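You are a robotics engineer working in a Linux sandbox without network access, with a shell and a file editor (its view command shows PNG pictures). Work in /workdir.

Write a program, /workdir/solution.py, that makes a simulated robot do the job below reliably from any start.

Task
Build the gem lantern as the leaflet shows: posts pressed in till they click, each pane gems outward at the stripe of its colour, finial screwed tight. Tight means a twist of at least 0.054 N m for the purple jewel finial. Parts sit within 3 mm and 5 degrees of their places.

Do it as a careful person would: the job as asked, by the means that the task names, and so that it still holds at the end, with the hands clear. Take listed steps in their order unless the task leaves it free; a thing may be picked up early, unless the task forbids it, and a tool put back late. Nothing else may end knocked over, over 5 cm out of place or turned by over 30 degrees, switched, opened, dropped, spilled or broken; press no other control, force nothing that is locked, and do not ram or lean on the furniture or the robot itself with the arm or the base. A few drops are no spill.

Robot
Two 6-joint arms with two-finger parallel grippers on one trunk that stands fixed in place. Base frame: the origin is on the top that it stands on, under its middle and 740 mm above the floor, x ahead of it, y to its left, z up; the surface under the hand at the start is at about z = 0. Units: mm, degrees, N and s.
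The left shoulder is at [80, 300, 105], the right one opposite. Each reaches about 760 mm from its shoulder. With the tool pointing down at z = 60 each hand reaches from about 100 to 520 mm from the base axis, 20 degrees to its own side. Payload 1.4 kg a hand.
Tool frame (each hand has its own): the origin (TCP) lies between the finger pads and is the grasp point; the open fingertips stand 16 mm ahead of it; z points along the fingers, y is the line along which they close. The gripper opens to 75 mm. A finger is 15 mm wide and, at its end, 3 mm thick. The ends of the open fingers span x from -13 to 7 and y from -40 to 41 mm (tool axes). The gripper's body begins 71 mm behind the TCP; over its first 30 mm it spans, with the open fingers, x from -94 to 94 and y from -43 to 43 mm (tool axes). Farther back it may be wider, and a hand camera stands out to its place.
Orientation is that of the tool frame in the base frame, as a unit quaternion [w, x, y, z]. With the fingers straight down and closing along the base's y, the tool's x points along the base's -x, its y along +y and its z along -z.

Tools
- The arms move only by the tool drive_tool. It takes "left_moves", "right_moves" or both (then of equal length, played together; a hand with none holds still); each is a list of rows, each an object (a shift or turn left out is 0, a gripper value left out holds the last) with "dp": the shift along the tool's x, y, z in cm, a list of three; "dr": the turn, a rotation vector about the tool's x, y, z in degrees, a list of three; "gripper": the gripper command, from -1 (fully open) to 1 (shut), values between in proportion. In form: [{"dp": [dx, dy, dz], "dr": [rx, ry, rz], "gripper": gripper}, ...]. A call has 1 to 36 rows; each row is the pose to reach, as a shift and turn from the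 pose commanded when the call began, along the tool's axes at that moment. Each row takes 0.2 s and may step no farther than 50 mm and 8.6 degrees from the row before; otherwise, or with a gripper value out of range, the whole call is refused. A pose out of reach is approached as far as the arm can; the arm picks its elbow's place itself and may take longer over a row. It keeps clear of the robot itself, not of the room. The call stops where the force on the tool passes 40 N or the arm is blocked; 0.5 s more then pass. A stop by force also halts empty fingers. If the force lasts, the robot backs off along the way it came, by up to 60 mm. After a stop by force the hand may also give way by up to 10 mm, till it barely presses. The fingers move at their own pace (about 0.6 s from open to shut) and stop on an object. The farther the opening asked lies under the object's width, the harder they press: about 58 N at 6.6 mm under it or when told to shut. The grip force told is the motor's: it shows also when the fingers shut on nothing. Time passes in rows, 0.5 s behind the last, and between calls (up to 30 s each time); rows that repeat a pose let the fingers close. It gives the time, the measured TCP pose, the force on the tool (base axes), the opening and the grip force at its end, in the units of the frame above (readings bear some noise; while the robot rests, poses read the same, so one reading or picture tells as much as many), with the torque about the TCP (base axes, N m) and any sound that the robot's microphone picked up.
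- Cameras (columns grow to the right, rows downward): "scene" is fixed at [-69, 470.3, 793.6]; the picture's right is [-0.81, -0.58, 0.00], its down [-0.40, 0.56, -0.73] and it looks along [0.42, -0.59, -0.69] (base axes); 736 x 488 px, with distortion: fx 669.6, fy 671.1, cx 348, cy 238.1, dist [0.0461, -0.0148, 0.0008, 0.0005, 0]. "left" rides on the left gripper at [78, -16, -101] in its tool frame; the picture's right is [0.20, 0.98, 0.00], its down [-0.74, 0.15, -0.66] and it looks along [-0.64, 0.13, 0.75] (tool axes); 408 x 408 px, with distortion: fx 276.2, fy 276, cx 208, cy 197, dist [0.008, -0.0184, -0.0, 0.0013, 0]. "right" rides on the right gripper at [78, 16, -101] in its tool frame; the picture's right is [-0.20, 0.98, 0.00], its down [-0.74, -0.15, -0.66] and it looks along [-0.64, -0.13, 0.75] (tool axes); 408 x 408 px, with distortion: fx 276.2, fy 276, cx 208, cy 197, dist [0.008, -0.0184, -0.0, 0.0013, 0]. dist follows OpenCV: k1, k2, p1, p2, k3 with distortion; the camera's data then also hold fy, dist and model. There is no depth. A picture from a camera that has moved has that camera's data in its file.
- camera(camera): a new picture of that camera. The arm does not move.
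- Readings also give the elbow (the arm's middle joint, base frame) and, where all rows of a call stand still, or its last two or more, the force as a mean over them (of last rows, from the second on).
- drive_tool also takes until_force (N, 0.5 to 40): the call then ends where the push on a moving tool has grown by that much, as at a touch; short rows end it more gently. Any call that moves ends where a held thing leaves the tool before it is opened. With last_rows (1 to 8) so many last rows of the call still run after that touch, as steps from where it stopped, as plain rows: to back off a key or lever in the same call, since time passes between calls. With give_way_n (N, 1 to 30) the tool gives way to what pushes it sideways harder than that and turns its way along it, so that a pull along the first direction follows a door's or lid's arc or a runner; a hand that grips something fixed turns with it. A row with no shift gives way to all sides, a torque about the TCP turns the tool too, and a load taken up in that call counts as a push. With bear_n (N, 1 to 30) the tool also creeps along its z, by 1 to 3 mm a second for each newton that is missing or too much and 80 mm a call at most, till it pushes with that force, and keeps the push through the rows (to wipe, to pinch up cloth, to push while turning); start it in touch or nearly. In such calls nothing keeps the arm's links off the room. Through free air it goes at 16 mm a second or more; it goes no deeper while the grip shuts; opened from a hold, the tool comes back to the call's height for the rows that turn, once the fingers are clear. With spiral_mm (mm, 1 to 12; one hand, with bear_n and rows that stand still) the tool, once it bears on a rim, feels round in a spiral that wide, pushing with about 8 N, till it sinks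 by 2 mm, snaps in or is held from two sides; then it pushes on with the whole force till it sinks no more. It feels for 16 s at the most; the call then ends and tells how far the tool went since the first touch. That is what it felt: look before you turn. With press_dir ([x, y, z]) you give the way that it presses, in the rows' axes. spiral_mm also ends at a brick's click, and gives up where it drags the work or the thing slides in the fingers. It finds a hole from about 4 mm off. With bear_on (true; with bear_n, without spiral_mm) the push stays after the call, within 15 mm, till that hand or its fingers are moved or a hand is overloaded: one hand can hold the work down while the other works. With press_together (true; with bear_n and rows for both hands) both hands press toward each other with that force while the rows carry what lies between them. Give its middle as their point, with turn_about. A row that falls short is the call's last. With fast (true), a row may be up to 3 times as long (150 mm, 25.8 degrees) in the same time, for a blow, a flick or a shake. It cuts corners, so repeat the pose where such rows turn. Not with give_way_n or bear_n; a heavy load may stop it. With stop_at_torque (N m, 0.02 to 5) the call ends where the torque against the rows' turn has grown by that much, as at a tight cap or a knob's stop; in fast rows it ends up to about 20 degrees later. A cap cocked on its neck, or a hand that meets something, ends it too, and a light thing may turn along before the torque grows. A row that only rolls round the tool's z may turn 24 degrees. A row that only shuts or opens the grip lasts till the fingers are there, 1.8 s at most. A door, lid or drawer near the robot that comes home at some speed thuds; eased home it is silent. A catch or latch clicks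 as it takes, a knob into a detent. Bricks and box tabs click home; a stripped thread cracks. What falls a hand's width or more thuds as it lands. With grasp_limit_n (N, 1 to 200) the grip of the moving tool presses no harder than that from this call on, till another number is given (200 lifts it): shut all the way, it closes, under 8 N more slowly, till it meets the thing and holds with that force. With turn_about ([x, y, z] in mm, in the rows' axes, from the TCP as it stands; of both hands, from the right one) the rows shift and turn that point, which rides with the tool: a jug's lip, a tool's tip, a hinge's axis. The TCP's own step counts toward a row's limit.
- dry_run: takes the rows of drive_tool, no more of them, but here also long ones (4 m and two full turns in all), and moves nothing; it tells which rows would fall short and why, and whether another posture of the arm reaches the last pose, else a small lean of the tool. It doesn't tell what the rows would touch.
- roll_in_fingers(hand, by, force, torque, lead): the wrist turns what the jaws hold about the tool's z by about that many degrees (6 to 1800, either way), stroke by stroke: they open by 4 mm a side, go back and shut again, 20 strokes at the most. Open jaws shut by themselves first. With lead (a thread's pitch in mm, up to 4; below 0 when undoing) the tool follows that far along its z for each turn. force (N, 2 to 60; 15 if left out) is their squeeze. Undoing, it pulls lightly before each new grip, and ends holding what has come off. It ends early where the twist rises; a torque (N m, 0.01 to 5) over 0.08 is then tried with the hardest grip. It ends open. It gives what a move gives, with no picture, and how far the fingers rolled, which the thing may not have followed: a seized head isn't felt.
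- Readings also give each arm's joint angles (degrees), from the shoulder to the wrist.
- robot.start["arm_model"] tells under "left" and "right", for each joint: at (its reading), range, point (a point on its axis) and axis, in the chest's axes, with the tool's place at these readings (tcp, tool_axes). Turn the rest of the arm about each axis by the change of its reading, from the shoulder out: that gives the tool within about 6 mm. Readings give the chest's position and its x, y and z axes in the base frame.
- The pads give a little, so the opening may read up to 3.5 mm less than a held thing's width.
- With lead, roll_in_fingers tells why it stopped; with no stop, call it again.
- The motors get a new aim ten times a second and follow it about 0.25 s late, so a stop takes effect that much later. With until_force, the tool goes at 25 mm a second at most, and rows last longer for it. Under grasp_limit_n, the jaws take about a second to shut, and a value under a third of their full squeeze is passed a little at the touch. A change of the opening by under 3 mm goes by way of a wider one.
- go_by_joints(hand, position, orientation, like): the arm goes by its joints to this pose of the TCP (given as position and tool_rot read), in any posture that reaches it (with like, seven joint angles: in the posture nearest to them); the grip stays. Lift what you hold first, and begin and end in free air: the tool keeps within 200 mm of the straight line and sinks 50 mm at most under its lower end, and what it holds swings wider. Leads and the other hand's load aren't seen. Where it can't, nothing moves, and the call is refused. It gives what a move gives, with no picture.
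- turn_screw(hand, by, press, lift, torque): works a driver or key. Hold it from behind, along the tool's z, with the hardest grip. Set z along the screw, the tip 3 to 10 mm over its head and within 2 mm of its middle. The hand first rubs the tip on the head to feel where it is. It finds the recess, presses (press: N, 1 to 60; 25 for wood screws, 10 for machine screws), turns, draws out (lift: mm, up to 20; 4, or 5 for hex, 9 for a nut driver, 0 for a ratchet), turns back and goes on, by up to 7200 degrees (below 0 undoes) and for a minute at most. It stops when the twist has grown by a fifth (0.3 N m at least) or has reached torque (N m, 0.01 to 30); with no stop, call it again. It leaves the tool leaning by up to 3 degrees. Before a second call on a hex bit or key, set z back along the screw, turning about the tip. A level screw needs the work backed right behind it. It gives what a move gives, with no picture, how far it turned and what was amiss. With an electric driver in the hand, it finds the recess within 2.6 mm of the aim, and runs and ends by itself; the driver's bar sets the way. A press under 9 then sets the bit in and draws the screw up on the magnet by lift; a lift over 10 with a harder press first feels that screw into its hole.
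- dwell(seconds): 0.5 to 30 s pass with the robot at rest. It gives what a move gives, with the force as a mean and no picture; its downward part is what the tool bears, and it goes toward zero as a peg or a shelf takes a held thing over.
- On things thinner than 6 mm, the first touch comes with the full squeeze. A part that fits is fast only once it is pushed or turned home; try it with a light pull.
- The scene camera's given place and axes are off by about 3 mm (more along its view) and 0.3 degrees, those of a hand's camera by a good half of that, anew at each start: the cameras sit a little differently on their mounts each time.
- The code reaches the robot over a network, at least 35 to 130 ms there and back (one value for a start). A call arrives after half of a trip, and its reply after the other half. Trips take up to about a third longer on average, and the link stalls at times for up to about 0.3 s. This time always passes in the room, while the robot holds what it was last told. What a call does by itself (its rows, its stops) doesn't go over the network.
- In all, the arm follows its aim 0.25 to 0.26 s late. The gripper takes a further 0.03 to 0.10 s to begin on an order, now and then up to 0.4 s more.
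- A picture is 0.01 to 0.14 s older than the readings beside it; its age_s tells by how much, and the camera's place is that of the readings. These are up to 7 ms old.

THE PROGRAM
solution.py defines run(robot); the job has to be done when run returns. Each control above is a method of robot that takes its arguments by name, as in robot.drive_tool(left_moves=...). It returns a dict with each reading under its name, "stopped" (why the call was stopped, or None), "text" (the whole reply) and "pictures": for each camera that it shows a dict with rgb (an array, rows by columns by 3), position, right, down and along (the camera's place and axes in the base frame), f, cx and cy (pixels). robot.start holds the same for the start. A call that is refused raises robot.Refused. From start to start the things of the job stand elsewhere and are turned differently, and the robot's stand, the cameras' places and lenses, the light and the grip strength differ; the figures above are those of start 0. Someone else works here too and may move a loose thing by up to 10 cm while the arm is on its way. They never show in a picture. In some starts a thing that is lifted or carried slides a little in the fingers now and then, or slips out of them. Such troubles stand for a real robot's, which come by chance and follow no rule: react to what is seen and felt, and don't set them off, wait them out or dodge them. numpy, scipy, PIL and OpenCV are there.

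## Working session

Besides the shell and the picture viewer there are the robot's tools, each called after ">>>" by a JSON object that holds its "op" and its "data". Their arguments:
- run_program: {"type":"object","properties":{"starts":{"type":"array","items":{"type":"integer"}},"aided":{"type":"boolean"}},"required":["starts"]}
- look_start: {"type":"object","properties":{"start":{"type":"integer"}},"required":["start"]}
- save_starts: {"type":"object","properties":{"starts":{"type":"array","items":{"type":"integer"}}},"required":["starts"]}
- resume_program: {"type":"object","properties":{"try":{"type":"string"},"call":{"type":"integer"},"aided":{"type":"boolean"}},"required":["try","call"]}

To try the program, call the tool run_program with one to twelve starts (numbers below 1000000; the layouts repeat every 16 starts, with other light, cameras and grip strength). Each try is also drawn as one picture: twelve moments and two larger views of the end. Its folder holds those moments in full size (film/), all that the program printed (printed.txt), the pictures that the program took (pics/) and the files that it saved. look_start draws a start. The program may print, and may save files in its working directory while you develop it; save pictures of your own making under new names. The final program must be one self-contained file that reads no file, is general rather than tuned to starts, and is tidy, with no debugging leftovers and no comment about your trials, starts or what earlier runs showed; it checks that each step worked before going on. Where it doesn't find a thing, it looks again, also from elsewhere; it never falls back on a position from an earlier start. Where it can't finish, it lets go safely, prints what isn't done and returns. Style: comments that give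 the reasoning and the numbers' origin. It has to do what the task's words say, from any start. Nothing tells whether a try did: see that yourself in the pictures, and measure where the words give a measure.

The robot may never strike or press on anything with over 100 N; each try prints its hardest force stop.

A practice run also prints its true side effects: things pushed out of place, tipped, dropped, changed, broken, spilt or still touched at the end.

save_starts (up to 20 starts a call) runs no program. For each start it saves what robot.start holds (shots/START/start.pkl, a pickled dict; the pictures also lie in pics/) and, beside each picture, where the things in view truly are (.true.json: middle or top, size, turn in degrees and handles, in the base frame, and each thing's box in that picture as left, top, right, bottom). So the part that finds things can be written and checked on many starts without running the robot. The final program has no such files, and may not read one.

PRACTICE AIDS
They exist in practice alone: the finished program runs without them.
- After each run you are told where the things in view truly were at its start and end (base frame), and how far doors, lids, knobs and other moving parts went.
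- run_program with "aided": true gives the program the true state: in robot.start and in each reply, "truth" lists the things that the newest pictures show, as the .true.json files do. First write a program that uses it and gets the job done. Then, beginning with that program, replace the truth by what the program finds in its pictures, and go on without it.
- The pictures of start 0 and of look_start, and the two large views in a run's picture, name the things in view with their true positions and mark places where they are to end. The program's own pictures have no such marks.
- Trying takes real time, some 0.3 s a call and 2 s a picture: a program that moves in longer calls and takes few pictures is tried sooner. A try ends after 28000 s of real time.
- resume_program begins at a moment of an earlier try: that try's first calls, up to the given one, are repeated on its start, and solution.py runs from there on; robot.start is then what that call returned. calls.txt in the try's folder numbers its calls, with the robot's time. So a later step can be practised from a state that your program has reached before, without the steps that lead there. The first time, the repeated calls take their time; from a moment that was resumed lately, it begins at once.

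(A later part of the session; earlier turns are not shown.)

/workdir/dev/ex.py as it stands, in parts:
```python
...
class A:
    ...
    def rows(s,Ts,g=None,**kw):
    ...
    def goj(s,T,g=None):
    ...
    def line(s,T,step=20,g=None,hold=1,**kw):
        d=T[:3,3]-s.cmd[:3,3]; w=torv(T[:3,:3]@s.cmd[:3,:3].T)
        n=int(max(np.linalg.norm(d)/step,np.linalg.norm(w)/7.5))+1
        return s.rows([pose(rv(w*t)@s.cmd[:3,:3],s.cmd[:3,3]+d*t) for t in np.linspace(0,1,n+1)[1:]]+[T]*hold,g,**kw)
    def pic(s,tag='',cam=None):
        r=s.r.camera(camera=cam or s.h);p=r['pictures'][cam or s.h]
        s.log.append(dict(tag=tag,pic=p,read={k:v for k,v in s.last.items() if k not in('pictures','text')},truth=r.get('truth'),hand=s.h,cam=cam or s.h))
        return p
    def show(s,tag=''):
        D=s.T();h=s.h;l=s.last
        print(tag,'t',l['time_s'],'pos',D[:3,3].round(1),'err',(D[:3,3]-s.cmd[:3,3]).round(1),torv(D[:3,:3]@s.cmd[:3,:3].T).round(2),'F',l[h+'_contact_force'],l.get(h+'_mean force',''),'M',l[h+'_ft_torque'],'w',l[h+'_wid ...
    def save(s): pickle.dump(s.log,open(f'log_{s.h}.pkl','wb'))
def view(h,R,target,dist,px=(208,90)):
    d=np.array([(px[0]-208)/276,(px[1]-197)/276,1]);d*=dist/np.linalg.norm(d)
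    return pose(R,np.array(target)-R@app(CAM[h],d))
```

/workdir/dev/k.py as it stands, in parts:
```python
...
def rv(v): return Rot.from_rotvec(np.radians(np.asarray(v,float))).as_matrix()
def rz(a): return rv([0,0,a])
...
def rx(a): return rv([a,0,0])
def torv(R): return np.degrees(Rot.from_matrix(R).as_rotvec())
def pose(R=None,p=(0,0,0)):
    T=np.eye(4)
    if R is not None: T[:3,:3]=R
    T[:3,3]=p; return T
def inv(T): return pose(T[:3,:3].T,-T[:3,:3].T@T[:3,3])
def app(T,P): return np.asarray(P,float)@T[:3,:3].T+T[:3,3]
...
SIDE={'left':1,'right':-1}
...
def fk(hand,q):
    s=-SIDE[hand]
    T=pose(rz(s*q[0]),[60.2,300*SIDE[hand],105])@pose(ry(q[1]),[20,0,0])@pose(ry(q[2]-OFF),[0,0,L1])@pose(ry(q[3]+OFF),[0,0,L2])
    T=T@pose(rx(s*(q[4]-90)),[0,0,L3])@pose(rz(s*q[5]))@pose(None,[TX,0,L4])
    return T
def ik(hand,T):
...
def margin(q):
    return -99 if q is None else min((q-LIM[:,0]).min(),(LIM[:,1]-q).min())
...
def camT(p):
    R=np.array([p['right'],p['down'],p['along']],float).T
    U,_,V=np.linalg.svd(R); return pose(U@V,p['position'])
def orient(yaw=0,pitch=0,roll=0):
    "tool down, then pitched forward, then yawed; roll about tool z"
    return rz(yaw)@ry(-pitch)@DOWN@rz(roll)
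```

>>> {"op": "run_program", "data": {"starts": [0], "aided": true}}

```text
start 0: the program ran to its end; ended at 42 s after 41 calls; force stops 0; side effects: none; picture: runs/003_start0/film.png
truly, at the start (base frame, mm): battery candle middle [415.0, -174.0, 38.0], turned 106.0 degrees; blue gem pane middle [403.0, 105.0, 58.0], turned -90.0 degrees; yellow gem pane middle [403.0, -15.0, 58.0], turned -90.0 degrees; green gem pane middle [403.0, -395.0, 58.0], turned -90.0 degrees; red gem pane middle [403.0, -515.0, 58.0], turned -90.0 degrees; black lantern roof middle [219.0, -448.0, 40.0], turned -41.0 degrees; grooved corner post middle [260.0, 110.0, 70.0], turned -90.0 degrees; grooved corner post middle [260.0, 60.0, 70.0], turned -90.0 degrees; grooved corner post middle [260.0, 10.0, 70.0], turned -90.0 degrees; grooved corner post middle [260.0, -40.0, 70.0], turned -90.0 degrees; white washing basket middle [415.0, 340.0, 30.0], turned -90.0 degrees; pink t-shirt middle [314.0, 335.0, 36.0], its own corners (two of the hem, then the upper outer ends) [[307.0, 399.0, 5.0], [294.0, 367.0, 6.0], [333.0, 257.0, 5.0], [282.0, 413.0, 6.0]], the middle of its top edge [346.0, 394.0, 37.0], 20% lying open; black lantern plinth middle [310.0, -205.0, 21.0], turned -90.0 degrees; lantern project board middle [345.0, -205.0, 16.0], turned -90.0 degrees; yellow t-shirt middle [558.0, 335.0, 36.0], its own corners (two of the hem, then the upper outer ends) [[551.0, 399.0, 5.0], [538.0, 367.0, 6.0], [577.0, 257.0, 5.0], [526.0, 413.0, 6.0]], the middle of its top edge [590.0, 394.0, 37.0], 20% lying open; gem lantern leaflet middle [636.0, -110.0, 133.0], turned -89.0 degrees
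truly, at the end (base frame, mm): battery candle middle [415.0, -174.0, 38.0], turned 106.0 degrees; blue gem pane middle [403.0, 105.0, 58.0], turned -90.0 degrees; yellow gem pane middle [403.0, -15.0, 58.0], turned -90.0 degrees; green gem pane middle [403.0, -395.0, 58.0], turned -90.0 degrees; red gem pane middle [403.0, -515.0, 58.0], turned -90.0 degrees; black lantern roof middle [219.0, -448.0, 40.0], turned -41.0 degrees; grooved corner post middle [260.0, 110.0, 70.0], turned -90.0 degrees; grooved corner post middle [260.0, 60.0, 70.0], turned -90.0 degrees; grooved corner post middle [260.0, 10.0, 70.0], turned -90.0 degrees; grooved corner post middle [260.0, -40.0, 70.0], turned -90.0 degrees; purple jewel finial middle [236.0, -593.0, 25.0], turned 171.0 degrees; white washing basket middle [415.0, 340.0, 30.0], turned -90.0 degrees; pink t-shirt middle [314.0, 335.0, 36.0], its own corners (two of the hem, then the upper outer ends) [[307.0, 399.0, 5.0], [294.0, 367.0, 6.0], [333.0, 257.0, 5.0], [282.0, 413.0, 6.0]], the middle of its top edge [346.0, 394.0, 37.0], 20% lying open; yellow t-shirt middle [558.0, 335.0, 36.0], its own corners (two of the hem, then the upper outer ends) [[551.0, 399.0, 5.0], [538.0, 367.0, 6.0], [577.0, 257.0, 5.0], [526.0, 413.0, 6.0]], the middle of its top edge [590.0, 394.0, 37.0], 20% lying open; black lantern plinth middle [310.0, -205.0, 21.0], turned -90.0 degrees; lantern project board middle [345.0, -205.0, 16.0], turned -90.0 degrees
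]  M [0.02, -0.08, 0.01] w 75.2 0.1  {}
leaf t 9.9 pos [ 535.1 -145.4  162.9] err [-0.6  0.8 -0.9] [ 0.   -0.31  0.23] F [0.6, 0.1, -0.2]  M [-0.01, -0.02, 0.0] w 75.2 0.0  {}
up t 11.6 pos [ 420.8 -169.4  229.4] err [ 0.8  0.6 -0.6] [-0.07 -0.18  0.34] F [1.7, 0.6, 1.2]  M [0.01, -0.02, 0.05] w 75.2 0.0  {}
plinth t 13.2 pos [ 305.1 -203.7  167.7] err [0.6 0.3 0.2] [-0.23 -0.11  0.11] F [2.4, 1.0, 0.1]  M [0.0, -0.01, -0.02] w 75.2 0.0  {}
plinth t 14.6 pos [ 337.4 -206.4  104.5] err [-0.8  0.6  0.4] [-0.11 -0.07  0.01] F [-2.3, -0.4, -0.2]  M [-0.02, -0.04, 0.02] w 75.2 0.1  {}
candle t 16.3 pos [ 423.8 -178.3  101.7] err [-1.7  0.2 -0.3] [ 0.12  0.24 -0.1 ] F [1.9, 1.3, 0.9]  M [0.02, 0.01, 0.01] w 75.2 0.1  {}
candle t 17.7 pos [ 392.8 -175.6   88.3] err [-1.  -0.2 -0.5] [-0.06  0.34  0.22] F [2.2, 1.0, 1.2]  M [0.03, 0.04, 0.04] w 75.2 0.0  {}
up t 19.6 pos [ 350.6 -170.5  219.3] err [ 0.6 -0.5 -0.7] [-0.19  0.11 -0.1 ] F [1.1, 0.9, 0.4]  M [-0.03, -0.05, -0.05] w 75.2 0.1  {}
post t 21.6 pos [260.8 -48.  173.4] err [-0.1 -0.6  0.8] [-0.14  0.02 -0.22] F [-1.2, 0.2, -0.4]  M [0.02, -0.02, 0.02] w 75.2 0.0  {}
post t 23.2 pos [252.5 -85.2 157.9] err [-0.6 -1.  -0.6] [-0.14  0.04 -0.52] F [-0.5, 0.1, 0.5]  M [-0.01, 0.01, -0.02] w 75.2 0.1  {}
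post t 25.1 pos [244.2 -57.6 154.4] err [-0.9 -0.8 -0.9] [-0.01  0.1   0.3 ] F [-0.5, 1.8, 0.9]  M [0.01, 0.01, 0.04] w 75.2 0.0  {}
up t 26.8 pos [ 350.1 -100.5  219.6] err [ 0.1 -0.5 -0.4] [ 0.13 -0.08  0.32] F [-1.8, -1.2, -1.3]  M [-0.01, -0.04, 0.03] w 75.2 0.0  {}
pane t 28.8 pos [391.3 -38.5 153.4] err [-0.4  1.  -0.6] [ 0.08 -0.17 -0.01] F [-1.6, -1.2, -1.4]  M [-0.01, -0.03, 0.03] w 75.2 0.0  {}
up t 31.4 pos [ 350.9 -298.8  218.9] err [ 0.9  1.2 -1.1] [-0.07  0.04  0.34] F [2.1, -0.2, 2.0]  M [0.02, -0.01, 0.0] w 75.2 0.0  {}
pane t 33.0 pos [ 358.6 -396.5  133.6] err [ 0.2 -0.2  0.7] [-0.11  0.34 -0.03] F [0.3, -0.5, 0.6]  M [-0.01, 0.02, 0.01] w 75.2 0.0  {}
pane t 36.3 pos [ 400.3 -391.5  156.7] err [ 0.  -0.5  0.4] [ 0.18 -0.33 -0.04] F [-2.1, 0.3, -1.3]  M [-0.01, -0.03, 0.05] w 75.2 0.0  {}
roof t 38.3 pos [ 218.9 -451.5  126.1] err [-0.3 -0.5 -0.3] [-0.13  0.33 -0.34] F [1.5, -0.8, 0.5]  M [-0.01, 0.04, 0.0] w 75.2 0.1  {}
finial t 40.2 pos [ 231.3 -589.9  101.8] err [-0.8  0.3  0.5] [-0.12  0.14  0.17] F [0.3, 1.6, -0.8]  M [0.07, -0.01, -0.01] w 75.2 0.1  {}
finial t 42.2 pos [ 228.7 -593.4   66.8] err [-0.4  0.3  0.7] [-0.05  0.43 -0.31] F [0.9, -1.9, 0.1]  M [0.02, 0.02, -0.03] w 75.2 0.0  {}
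```

```bash
cd /workdir; cat > dev/mont.py <<'E'
import sys,pickle,numpy as np,cv2
def mont(ims,cols,out,labels=None):
    h=max(i.shape[0] for i in ims);w=max(i.shape[1] for i in ims);rows=(len(ims)+cols-1)//cols
    M=np.zeros((rows*h,cols*w,3),np.uint8)
    for k,i in enumerate(ims):
        M[k//cols*h:k//cols*h+i.shape[0],k%cols*w:k%cols*w+i.shape[1]]=i
        if labels: cv2.putText(M,str(labels[k]),(k%cols*w+3,k//cols*h+14),0,0.45,(255,0,255),1,cv2.LINE_AA)
    cv2.imwrite(out,M[...,::-1])
def up(im,s,box=None,gamma=1,flip=False):
    if box: im=im[box[1]:box[3],box[0]:box[2]]
    im=cv2.resize(im,None,fx=s,fy=s,interpolation=cv2.INTER_CUBIC)
    if gamma!=1: im=(255*(im/255.)**gamma).astype(np.uint8)
    return im[::-1,::-1].copy() if flip else im
E
python3 - <<'E'
import sys; sys.path.insert(0,'/workdir/dev')
from mont import *
L=pickle.load(open('runs/003_start0/log_right.pkl','rb'))
print([(i,l['tag']) for i,l in enumerate(L)])
mont([up(L[i]['pic']['rgb'],2,(0,0,408,320),flip=True) for i in (0,1,3,4)],2,'tmp/a.png')
mont([up(L[i]['pic']['rgb'],1.3,(0,0,408,320),0.7,flip=True) for i in range(5,17)],3,'tmp/b.png',range(5,17))
E
```

```text
[(0, 'leaf'), (1, 'leaf'), (2, 'leaf'), (3, 'leaf'), (4, 'leaf'), (5, 'plinth'), (6, 'plinth'), (7, 'candle'), (8, 'candle'), (9, 'post'), (10, 'post'), (11, 'post'), (12, 'pane'), (13, 'pane'), (14, 'pane'), (15, 'roof'), (16, 'finial'), (17, 'finial')]
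```

View /workdir/tmp/a.png

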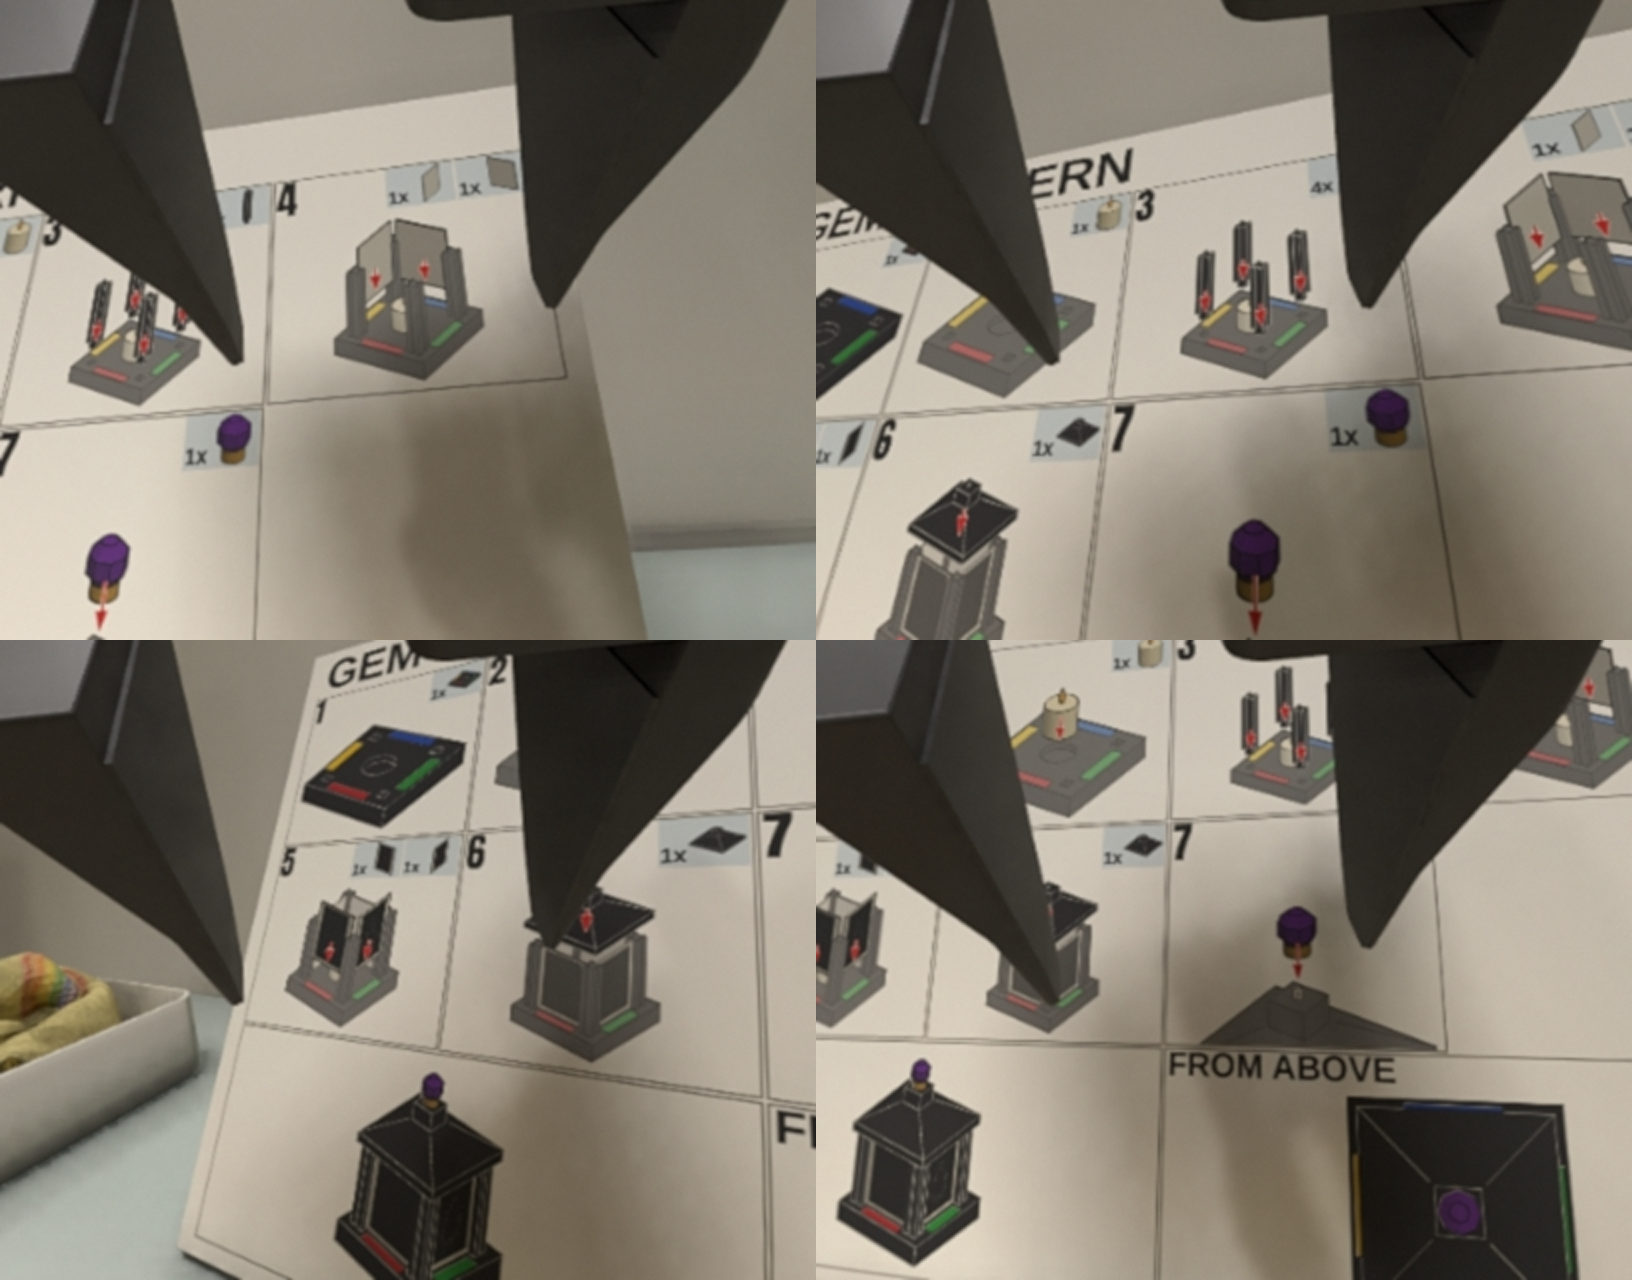

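View /workdir/tmp/b.png

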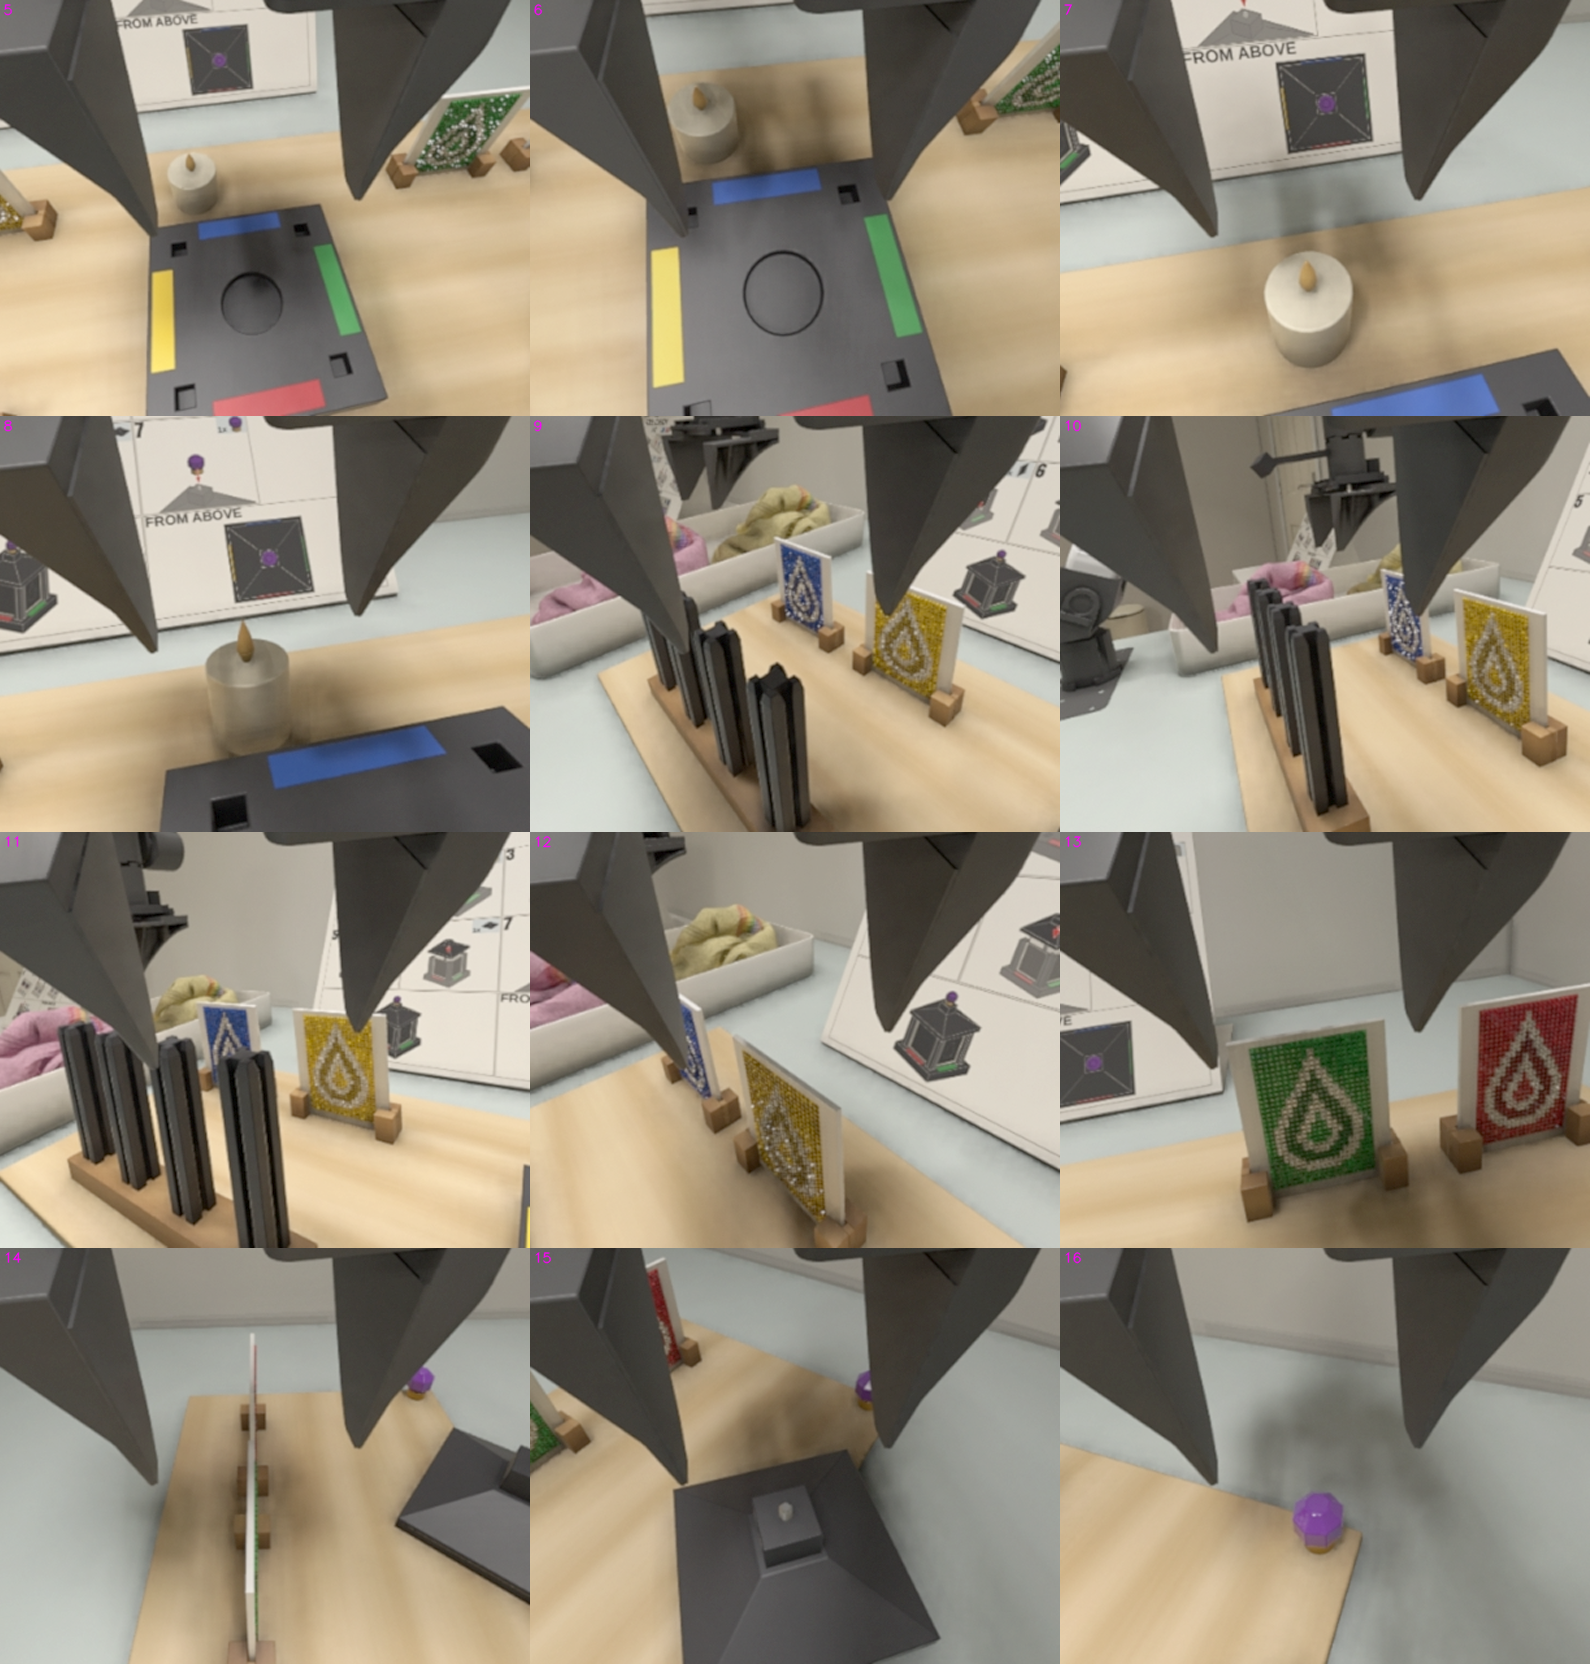

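```bash
cd /workdir; python3 - <<'E'
import sys; sys.path.insert(0,'/workdir/dev')
from mont import *
L=pickle.load(open('runs/003_start0/log_right.pkl','rb'))
g=lambda i,b,s,ga=0.55:up(L[i]['pic']['rgb'],s,b,ga,flip=True)
mont([g(9,(175,55,275,175),5),g(11,(185,70,285,190),5),g(10,(160,0,260,120),5),g(17,(165,50,265,170),5,0.7),g(15,(160,50,260,170),5),g(6,(100,0,200,120),5)],3,'tmp/a.png')
E
```

```text
(no output)
```

View /workdir/tmp/a.png

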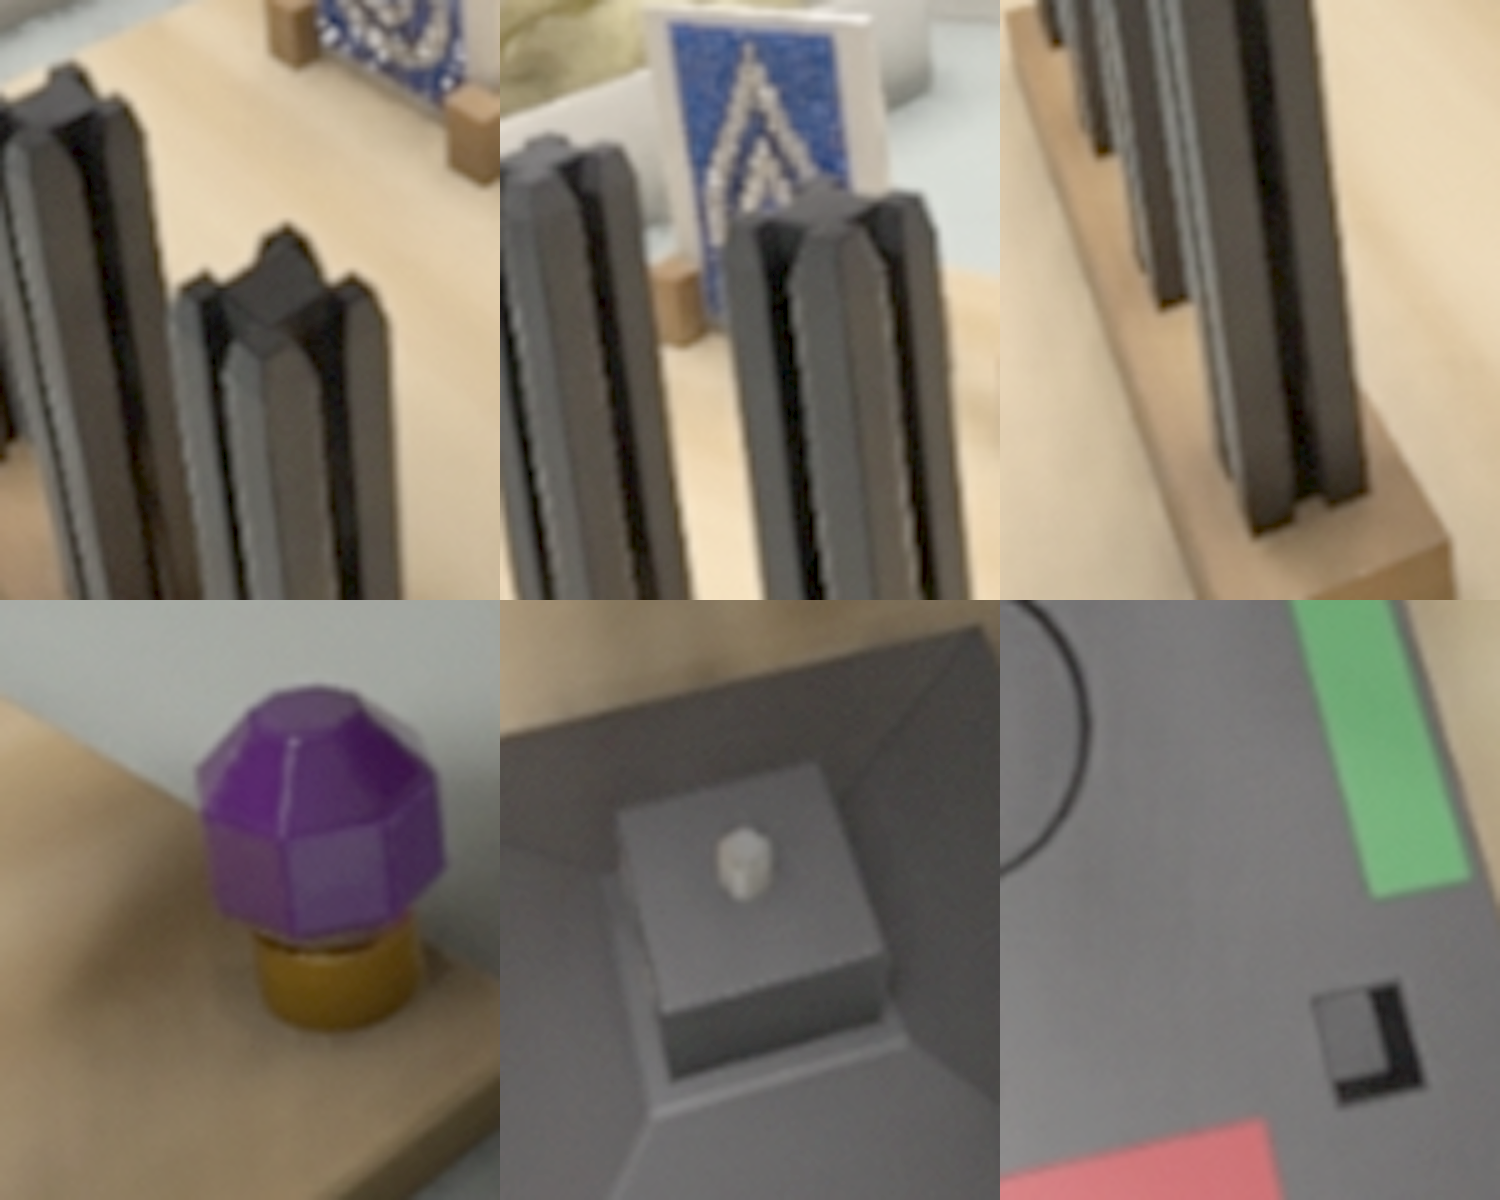

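```bash
cd /workdir; cat > dev/v.py <<'E'
from k import *
from scipy.optimize import least_squares
from scipy.ndimage import map_coordinates
def proj(p,Pc):
    Pc=np.asarray(Pc,float);z=np.maximum(Pc[...,2],1e-3);x=Pc[...,0]/z;y=Pc[...,1]/z
    k1,k2,p1,p2,k3=p['dist'];r2=np.minimum(x*x+y*y,2.0);g=1+r2*(k1+r2*(k2+r2*k3))
    return np.stack([p['cx']+p['f']*(x*g+2*p1*x*y+p2*(r2+2*x*x)),p['cy']+p['fy']*(y*g+p1*(r2+2*y*y)+2*p2*x*y)],-1)
def ray(p,uv):
    K=np.array([[p['f'],0,p['cx']],[0,p['fy'],p['cy']],[0,0,1]])
    n=cv2.undistortPoints(np.asarray(uv,float).reshape(-1,1,2),K,np.asarray(p['dist'],float)).reshape(-1,2)
    return np.c_[n,np.ones(len(n))]
def delta(x): return pose(rv(x[3:6]),x[:3])
def rect(p,C,o,u,v,lo,hi,s):
    a,b=np.meshgrid(np.arange(lo[0],hi[0],1/s),np.arange(lo[1],hi[1],1/s))
    P=np.array(o)+a[...,None]*np.array(u)+b[...,None]*np.array(v)
    uv=proj(p,app(inv(C),P)).astype(np.float32)
    return cv2.remap(p['rgb'],uv[...,0],uv[...,1],cv2.INTER_CUBIC)
E
python3 - <<'E'
import sys; sys.path.insert(0,'/workdir/dev')
from mont import *
from v import *
np.set_printoptions(precision=2,suppress=True)
L=pickle.load(open('runs/003_start0/log_right.pkl','rb'))
O=np.array([310,-205,33.])
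def segs(g):
    a,b,l,hc,hw=g;S=[]
    for k in range(4):
        R=rz(90*k)
        for i,(p,q) in enumerate([((66,-62),(66,62)),((a,-l+2),(a,l-2)),((a+2,l),(b-2,l)),((a+2,-l),(b-2,-l)),((b,-l+2),(b,l-2)),
           ((hc-hw,hc-hw+2),(hc-hw,hc+hw-2)),((hc+hw,hc-hw+2),(hc+hw,hc+hw-2)),((hc-hw+2,hc-hw),(hc+hw-2,hc-hw)),((hc-hw+2,hc+hw),(hc+hw-2,hc+hw))]):
            for t in np.linspace(0,1,12 if i in(0,1,4) else 5):
                P=np.array(p)*(1-t)+np.array(q)*t;D=np.array(q)-p
                S.append([O+R@[*P,0],R@[*D/np.linalg.norm(D),0]])
    return np.array(S)
p=L[5]['pic'];C0=camT(p)
f=lambda x,y:(407.5-x/1.3,319.5-y/1.3)
uv=np.array([f(152,228),f(321,205),f(387,398),f(184,397),f(341,364),f(179,248)]);P=O+np.array([[66,66,0],[66,-66,0],[-66,-66,0],[-45,45,0],[-45,-45,0],[45,45,0]])
r=least_squares(lambda x:(proj(p,app(inv(C0@delta(x)),P))-uv).ravel(),np.zeros(6));print(r.x,r.fun)
C=C0@delta(r.x)
g=np.array([52,64,30,45,5.]);x=np.r_[r.x,g]
im=p['rgb'].astype(float)
for W in (4,3,2,1.5,1.5):
    S=segs(x[6:]);Ci=inv(C0@delta(x));u=proj(p,app(Ci,S[:,0]));d=proj(p,app(Ci,S[:,0]+S[:,1]))-u;n=np.c_[-d[:,1],d[:,0]];n/=np.linalg.norm(n,axis=1)[:,None]
    t=np.arange(-W,W+.01,.05);Q=u[:,None]+t[None,:,None]*n[:,None]
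    V=np.stack([map_coordinates(im[...,c],[Q[...,1],Q[...,0]],order=3) for c in range(3)],-1);G=np.linalg.norm(np.gradient(V,axis=1),axis=-1)*20
    e=u+n*t[G.argmax(1)][:,None];ok=(G.max(1)>8)&(u.min(1)>4)
    def res(x): return (((proj(p,app(inv(C0@delta(x)),segs(x[6:])[:,0]))-e)*n).sum(1))[ok]
    r=least_squares(res,x,loss='cauchy',f_scale=.3);x=r.x;print(x,np.median(abs(r.fun)),ok.sum())
C=C0@delta(x)
D=C@inv(C0);print('base err',torv(D[:3,:3]),C[:3,3]-C0[:3,3])
mont([up(rect(p,C,O,[0,-1,0],[-1,0,0],(-75,-75),(75,75),5),1,None,.6)],1,'tmp/a.png')
E
```

```text
[-2.34 -0.99 -2.13 -0.63  0.18 -1.93] [ 1.19  0.13  0.25  0.29 -0.7  -0.51 -0.5   1.14  0.68 -0.35 -0.68 -0.78]
[-2.41  2.89 -0.2   0.34  0.12 -1.52 50.23 63.61 30.23 45.13  5.62] 0.14669507220770295 237
[-2.74  2.73 -0.32  0.3   0.18 -1.48 50.26 63.62 30.23 45.13  5.6 ] 0.1480340129581462 237
[-2.62  2.49 -0.17  0.26  0.15 -1.5  50.22 63.52 30.22 45.1   5.59] 0.13482011634253524 237
[-2.56  2.47 -0.14  0.26  0.15 -1.51 50.21 63.52 30.22 45.1   5.6 ] 0.13917590331763574 237
[-2.57  2.45 -0.15  0.26  0.15 -1.51 50.21 63.52 30.22 45.09  5.59] 0.1457215665943561 237
base err [-0.81  0.43  1.23] [ 1.2  -2.86  1.73]
```

View /workdir/tmp/a.png

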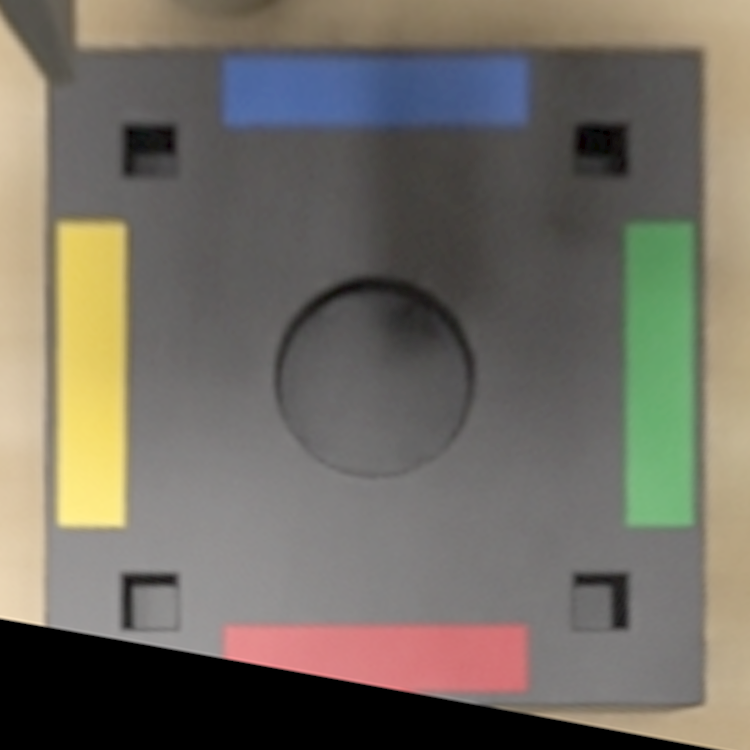

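```bash
cd /workdir; cat > solution.py <<'E'
import sys; sys.path.insert(0,'/workdir/dev')
from ex import *
def run(robot):
    sys.stdout=open('out.txt','w',1)
    import json
    O=[t for t in robot.start['truth'] if 'plinth' in t['name']][0]['centre'];O=np.array([O[0],O[1],33.])
    arms={h:A(robot,h) for h in SIDE}
    park=lambda h:fk(h,[-20,-30,95,75,90,0])
    for h,a in arms.items():
        q=ik(h,a.cmd);q[1]-=15;q[3]-=5;a.goj(fk(h,q));a.goj(park(h));a.show('park')
    a.pic('scene','scene')
    rng=np.random.default_rng(1)
    for h,a in arms.items():
        az=np.degrees(np.arctan2(O[1]-300*SIDE[h],O[0]-60));n=0
        N=26 if np.hypot(O[1]-300*SIDE[h],O[0]-60)<400 else 10
        while n<N:
            T=view(h,rz(az+rng.uniform(-100,100))@rx(rng.uniform(-25,25))@orient(0,rng.uniform(-20,40)),O,rng.uniform(220,360),(208+rng.uniform(-50,50),rng.uniform(90,130)))
            low=min(app(T,[[0,0,16],[78,0,-101],[-94,43,-71],[-94,-43,-71]])[:,2])
            if margin(ik(h,T))<4 or low<150: continue
            q0,q1=ik(h,a.cmd),ik(h,T)
            if min(min(app(fk(h,q0+(q1-q0)*t),[[0,40,16],[0,-40,16],[78,0,-81]])[:,2]) for t in np.linspace(0,1,20))<140: continue
            a.goj(T);a.rows([T]);a.show('cal');a.pic('cal');n+=1
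            if n in(3,8):
                for d in ([2,0,0],[-2,0,0],[0,2,0],[0,-2,0],[0,0,2]):
                    a.line(pose(None,d)@T,hold=2);a.show('small');a.pic('small')
        a.goj(park(h))
    if O[1]<-200:
        l,r=arms['left'],arms['right']
        l.goj(pose(orient(-90,55),[300,10,250]))
        for R,p,g in ((orient(0,30),[330,-190,200],-1),(orient(0,30),[330,-190,200],1),(orient(0,30,90),[330,-150,200],-1),(orient(0,30,90),[330,-150,200],1),(orient(0,30,-80),[350,-220,200],-1),(orient(0,30,-80),[350,-220,200],1),(orient(90,85),[300,-110,220],-1),(orient(90,85),[300,-110,220],1)):
            r.goj(pose(R,p),g);r.rows([r.cmd]*4);r.show();l.last=r.last;l.pic('grip');r.pic('own')
    for a in arms.values(): a.save()
E
python3 - <<'E'
import sys; sys.path.insert(0,'/workdir/dev')
from ex import *
print(fk('left',[-20,-30,95,75,90,0]).round(1))
print(ik('left',pose(orient(-90,55),[300,10,250])))
for R,p in ((orient(0,30),[330,-190,200]),(orient(0,30,90),[330,-150,200]),(orient(0,30,-80),[350,-220,200]),(orient(90,85),[300,-110,220])): print(ik('right',pose(R,p)))
E
```

```text
[[-7.000e-01 -3.000e-01  6.000e-01  2.534e+02]
 [-3.000e-01  9.000e-01  2.000e-01  3.703e+02]
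 [-6.000e-01  0.000e+00 -8.000e-01  2.790e+02]
 [ 0.000e+00  0.000e+00  0.000e+00  1.000e+00]]
[ 36.71645218  -2.49653735  90.3642395   51.64073902  48.95621654
 -37.5621154 ]
[ 26.0881916  -10.27069069  98.59931694  64.26333406 102.7018111
  22.97889535]
[ 29.60576993 -18.72249242 109.81875419  62.24825823 104.30092832
 116.2011653 ]
[ 30.05230119 -11.77732323 103.926691    61.29767031 104.50089705
 -53.38662996]
[  6.65248475 -19.46139671 130.27535377  16.24644831   8.31523022
 -36.7696255 ]
```

>>> {"op": "run_program", "data": {"starts": [7,5,13], "aided": true}}

```text
start 7: the program ran to its end; ended at 205 s after 188 calls; force stops 0; side effects: none; picture: runs/004_start7/film.png
truly, at the start (base frame, mm): battery candle middle [252.0, -677.0, 29.0], turned 60.0 degrees; blue gem pane middle [403.0, 105.0, 58.0], turned -90.0 degrees; yellow gem pane middle [403.0, -15.0, 58.0], turned -90.0 degrees; green gem pane middle [403.0, -395.0, 58.0], turned -90.0 degrees; red gem pane middle [403.0, -515.0, 58.0], turned -90.0 degrees; black lantern roof middle [196.0, -509.0, 38.0], turned -156.0 degrees; grooved corner post middle [260.0, 110.0, 70.0], turned -90.0 degrees; grooved corner post middle [260.0, 60.0, 70.0], turned -90.0 degrees; grooved corner post middle [260.0, 10.0, 70.0], turned -90.0 degrees; grooved corner post middle [260.0, -40.0, 70.0], turned -90.0 degrees; purple jewel finial middle [311.0, -569.0, 25.0], turned 45.0 degrees; white washing basket middle [415.0, 340.0, 30.0], turned -90.0 degrees; pink t-shirt middle [314.0, 335.0, 36.0], its own corners (two of the hem, then the upper outer ends) [[307.0, 399.0, 5.0], [294.0, 367.0, 6.0], [333.0, 257.0, 5.0], [282.0, 413.0, 6.0]], the middle of its top edge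 [346.0, 394.0, 37.0], 20% lying open; black lantern plinth middle [310.0, -205.0, 21.0], turned -90.0 degrees; lantern project board middle [345.0, -205.0, 16.0], turned -90.0 degrees; yellow t-shirt middle [558.0, 335.0, 36.0], its own corners (two of the hem, then the upper outer ends) [[551.0, 399.0, 5.0], [538.0, 367.0, 6.0], [577.0, 257.0, 5.0], [526.0, 413.0, 6.0]], the middle of its top edge [590.0, 394.0, 37.0], 20% lying open
truly, at the end (base frame, mm): battery candle middle [252.0, -677.0, 29.0], turned 60.0 degrees; yellow gem pane middle [403.0, -15.0, 58.0], turned -90.0 degrees; green gem pane middle [403.0, -395.0, 58.0], turned -90.0 degrees; red gem pane middle [403.0, -515.0, 58.0], turned -90.0 degrees; black lantern roof middle [196.0, -509.0, 38.0], turned -156.0 degrees; grooved corner post middle [260.0, 110.0, 70.0], turned -90.0 degrees; grooved corner post middle [260.0, 60.0, 70.0], turned -90.0 degrees; grooved corner post middle [260.0, 10.0, 70.0], turned -90.0 degrees; grooved corner post middle [260.0, -40.0, 70.0], turned -90.0 degrees; purple jewel finial middle [311.0, -569.0, 25.0], turned 45.0 degrees; black lantern plinth middle [310.0, -205.0, 21.0], turned -90.0 degrees; lantern project board middle [345.0, -205.0, 16.0], turned -90.0 degrees; pink t-shirt middle [314.0, 335.0, 36.0], its own corners (two of the hem, then the upper outer ends) [[307.0, 399.0, 5.0], [294.0, 367.0, 6.0], [333.0, 257.0, 5.0], [282.0, 413.0, 6.0]], the middle of its top edge [346.0, 394.0, 37.0], 20% lying open; gem lantern leaflet middle [658.0, -141.0, 133.0], turned -89.0 degrees; white washing basket middle [415.0, 340.0, 30.0], turned -90.0 degrees

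start 5: the program ran to its end; ended at 169 s after 155 calls; force stops 0; side effects: none; picture: runs/004_start5/film.png
truly, at the start (base frame, mm): battery candle middle [300.0, -109.0, 38.0], turned 178.0 degrees; blue gem pane middle [403.0, 355.0, 58.0], turned -90.0 degrees; yellow gem pane middle [403.0, 235.0, 58.0], turned -90.0 degrees; green gem pane middle [403.0, -145.0, 58.0], turned -90.0 degrees; red gem pane middle [403.0, -265.0, 58.0], turned -90.0 degrees; black lantern roof middle [277.0, -227.0, 40.0], turned 93.0 degrees; grooved corner post middle [260.0, 360.0, 70.0], turned -90.0 degrees; grooved corner post middle [260.0, 310.0, 70.0], turned -90.0 degrees; grooved corner post middle [260.0, 260.0, 70.0], turned -90.0 degrees; grooved corner post middle [260.0, 210.0, 70.0], turned -90.0 degrees; purple jewel finial middle [314.0, -338.0, 25.0], turned -116.0 degrees; lantern project board middle [345.0, 45.0, 16.0], turned -90.0 degrees; black lantern plinth middle [310.0, 45.0, 21.0], turned -90.0 degrees; white washing basket middle [415.0, 590.0, 30.0], turned -90.0 degrees; pink t-shirt middle [314.0, 585.0, 36.0], its own corners (two of the hem, then the upper outer ends) [[307.0, 649.0, 5.0], [294.0, 617.0, 6.0], [333.0, 507.0, 5.0], [282.0, 663.0, 6.0]], the middle of its top edge [346.0, 644.0, 37.0], 20% lying open; gem lantern leaflet middle [614.0, 45.0, 133.0], turned -86.0 degrees
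truly, at the end (base frame, mm): battery candle middle [300.0, -109.0, 38.0], turned 178.0 degrees; blue gem pane middle [403.0, 355.0, 58.0], turned -90.0 degrees; yellow gem pane middle [403.0, 235.0, 58.0], turned -90.0 degrees; green gem pane middle [403.0, -145.0, 58.0], turned -90.0 degrees; red gem pane middle [403.0, -265.0, 58.0], turned -90.0 degrees; black lantern roof middle [277.0, -227.0, 40.0], turned 93.0 degrees; grooved corner post middle [260.0, 360.0, 70.0], turned -90.0 degrees; grooved corner post middle [260.0, 310.0, 70.0], turned -90.0 degrees; grooved corner post middle [260.0, 260.0, 70.0], turned -90.0 degrees; grooved corner post middle [260.0, 210.0, 70.0], turned -90.0 degrees; pink t-shirt middle [314.0, 585.0, 36.0], its own corners (two of the hem, then the upper outer ends) [[307.0, 649.0, 5.0], [294.0, 617.0, 6.0], [333.0, 507.0, 5.0], [282.0, 663.0, 6.0]], the middle of its top edge [346.0, 644.0, 37.0], 20% lying open; white washing basket middle [415.0, 590.0, 30.0], turned -90.0 degrees; black lantern plinth middle [310.0, 45.0, 21.0], turned -90.0 degrees; lantern project board middle [345.0, 45.0, 16.0], turned -90.0 degrees; yellow t-shirt middle [558.0, 585.0, 36.0], its own corners (two of the hem, then the upper outer ends) [[551.0, 649.0, 5.0], [538.0, 617.0, 6.0], [577.0, 507.0, 5.0], [526.0, 663.0, 6.0]], the middle of its top edge [590.0, 644.0, 37.0], 20% lying open

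start 13: the program ran to its end; ended at 178 s after 155 calls; force stops 0; side effects: none; picture: runs/004_start13/film.png
truly, at the start (base frame, mm): battery candle middle [234.0, -187.0, 38.0], turned 142.0 degrees; blue gem pane middle [403.0, 255.0, 58.0], turned -90.0 degrees; yellow gem pane middle [403.0, 135.0, 58.0], turned -90.0 degrees; green gem pane middle [403.0, -245.0, 58.0], turned -90.0 degrees; red gem pane middle [403.0, -365.0, 58.0], turned -90.0 degrees; black lantern roof middle [239.0, -346.0, 40.0], turned 17.0 degrees; grooved corner post middle [260.0, 260.0, 70.0], turned -90.0 degrees; grooved corner post middle [260.0, 210.0, 70.0], turned -90.0 degrees; grooved corner post middle [260.0, 160.0, 70.0], turned -90.0 degrees; grooved corner post middle [260.0, 110.0, 70.0], turned -90.0 degrees; white washing basket middle [415.0, 490.0, 30.0], turned -90.0 degrees; pink t-shirt middle [314.0, 485.0, 36.0], its own corners (two of the hem, then the upper outer ends) [[307.0, 549.0, 5.0], [294.0, 517.0, 6.0], [333.0, 407.0, 5.0], [282.0, 563.0, 6.0]], the middle of its top edge [346.0, 544.0, 37.0], 20% lying open; yellow t-shirt middle [558.0, 485.0, 36.0], its own corners (two of the hem, then the upper outer ends) [[551.0, 549.0, 5.0], [538.0, 517.0, 6.0], [577.0, 407.0, 5.0], [526.0, 563.0, 6.0]], the middle of its top edge [590.0, 544.0, 37.0], 20% lying open; black lantern plinth middle [310.0, -55.0, 21.0], turned -90.0 degrees; lantern project board middle [345.0, -55.0, 16.0], turned -90.0 degrees; gem lantern leaflet middle [598.0, 8.0, 133.0], turned -91.0 degrees
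truly, at the end (base frame, mm): battery candle middle [234.0, -187.0, 38.0], turned 142.0 degrees; blue gem pane middle [403.0, 255.0, 58.0], turned -90.0 degrees; yellow gem pane middle [403.0, 135.0, 58.0], turned -90.0 degrees; green gem pane middle [403.0, -245.0, 58.0], turned -90.0 degrees; red gem pane middle [403.0, -365.0, 58.0], turned -90.0 degrees; black lantern roof middle [239.0, -346.0, 40.0], turned 17.0 degrees; grooved corner post middle [260.0, 260.0, 70.0], turned -90.0 degrees; grooved corner post middle [260.0, 210.0, 70.0], turned -90.0 degrees; grooved corner post middle [260.0, 160.0, 70.0], turned -90.0 degrees; grooved corner post middle [260.0, 110.0, 70.0], turned -90.0 degrees; purple jewel finial middle [303.0, -501.0, 16.0], turned 171.0 degrees; pink t-shirt middle [314.0, 485.0, 36.0], its own corners (two of the hem, then the upper outer ends) [[307.0, 549.0, 5.0], [294.0, 517.0, 6.0], [333.0, 407.0, 5.0], [282.0, 563.0, 6.0]], the middle of its top edge [346.0, 544.0, 37.0], 20% lying open; white washing basket middle [415.0, 490.0, 30.0], turned -90.0 degrees; black lantern plinth middle [310.0, -55.0, 21.0], turned -90.0 degrees; yellow t-shirt middle [558.0, 485.0, 36.0], its own corners (two of the hem, then the upper outer ends) [[551.0, 549.0, 5.0], [538.0, 517.0, 6.0], [577.0, 407.0, 5.0], [526.0, 563.0, 6.0]], the middle of its top edge [590.0, 544.0, 37.0], 20% lying open; lantern project board middle [345.0, -55.0, 16.0], turned -90.0 degrees
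```

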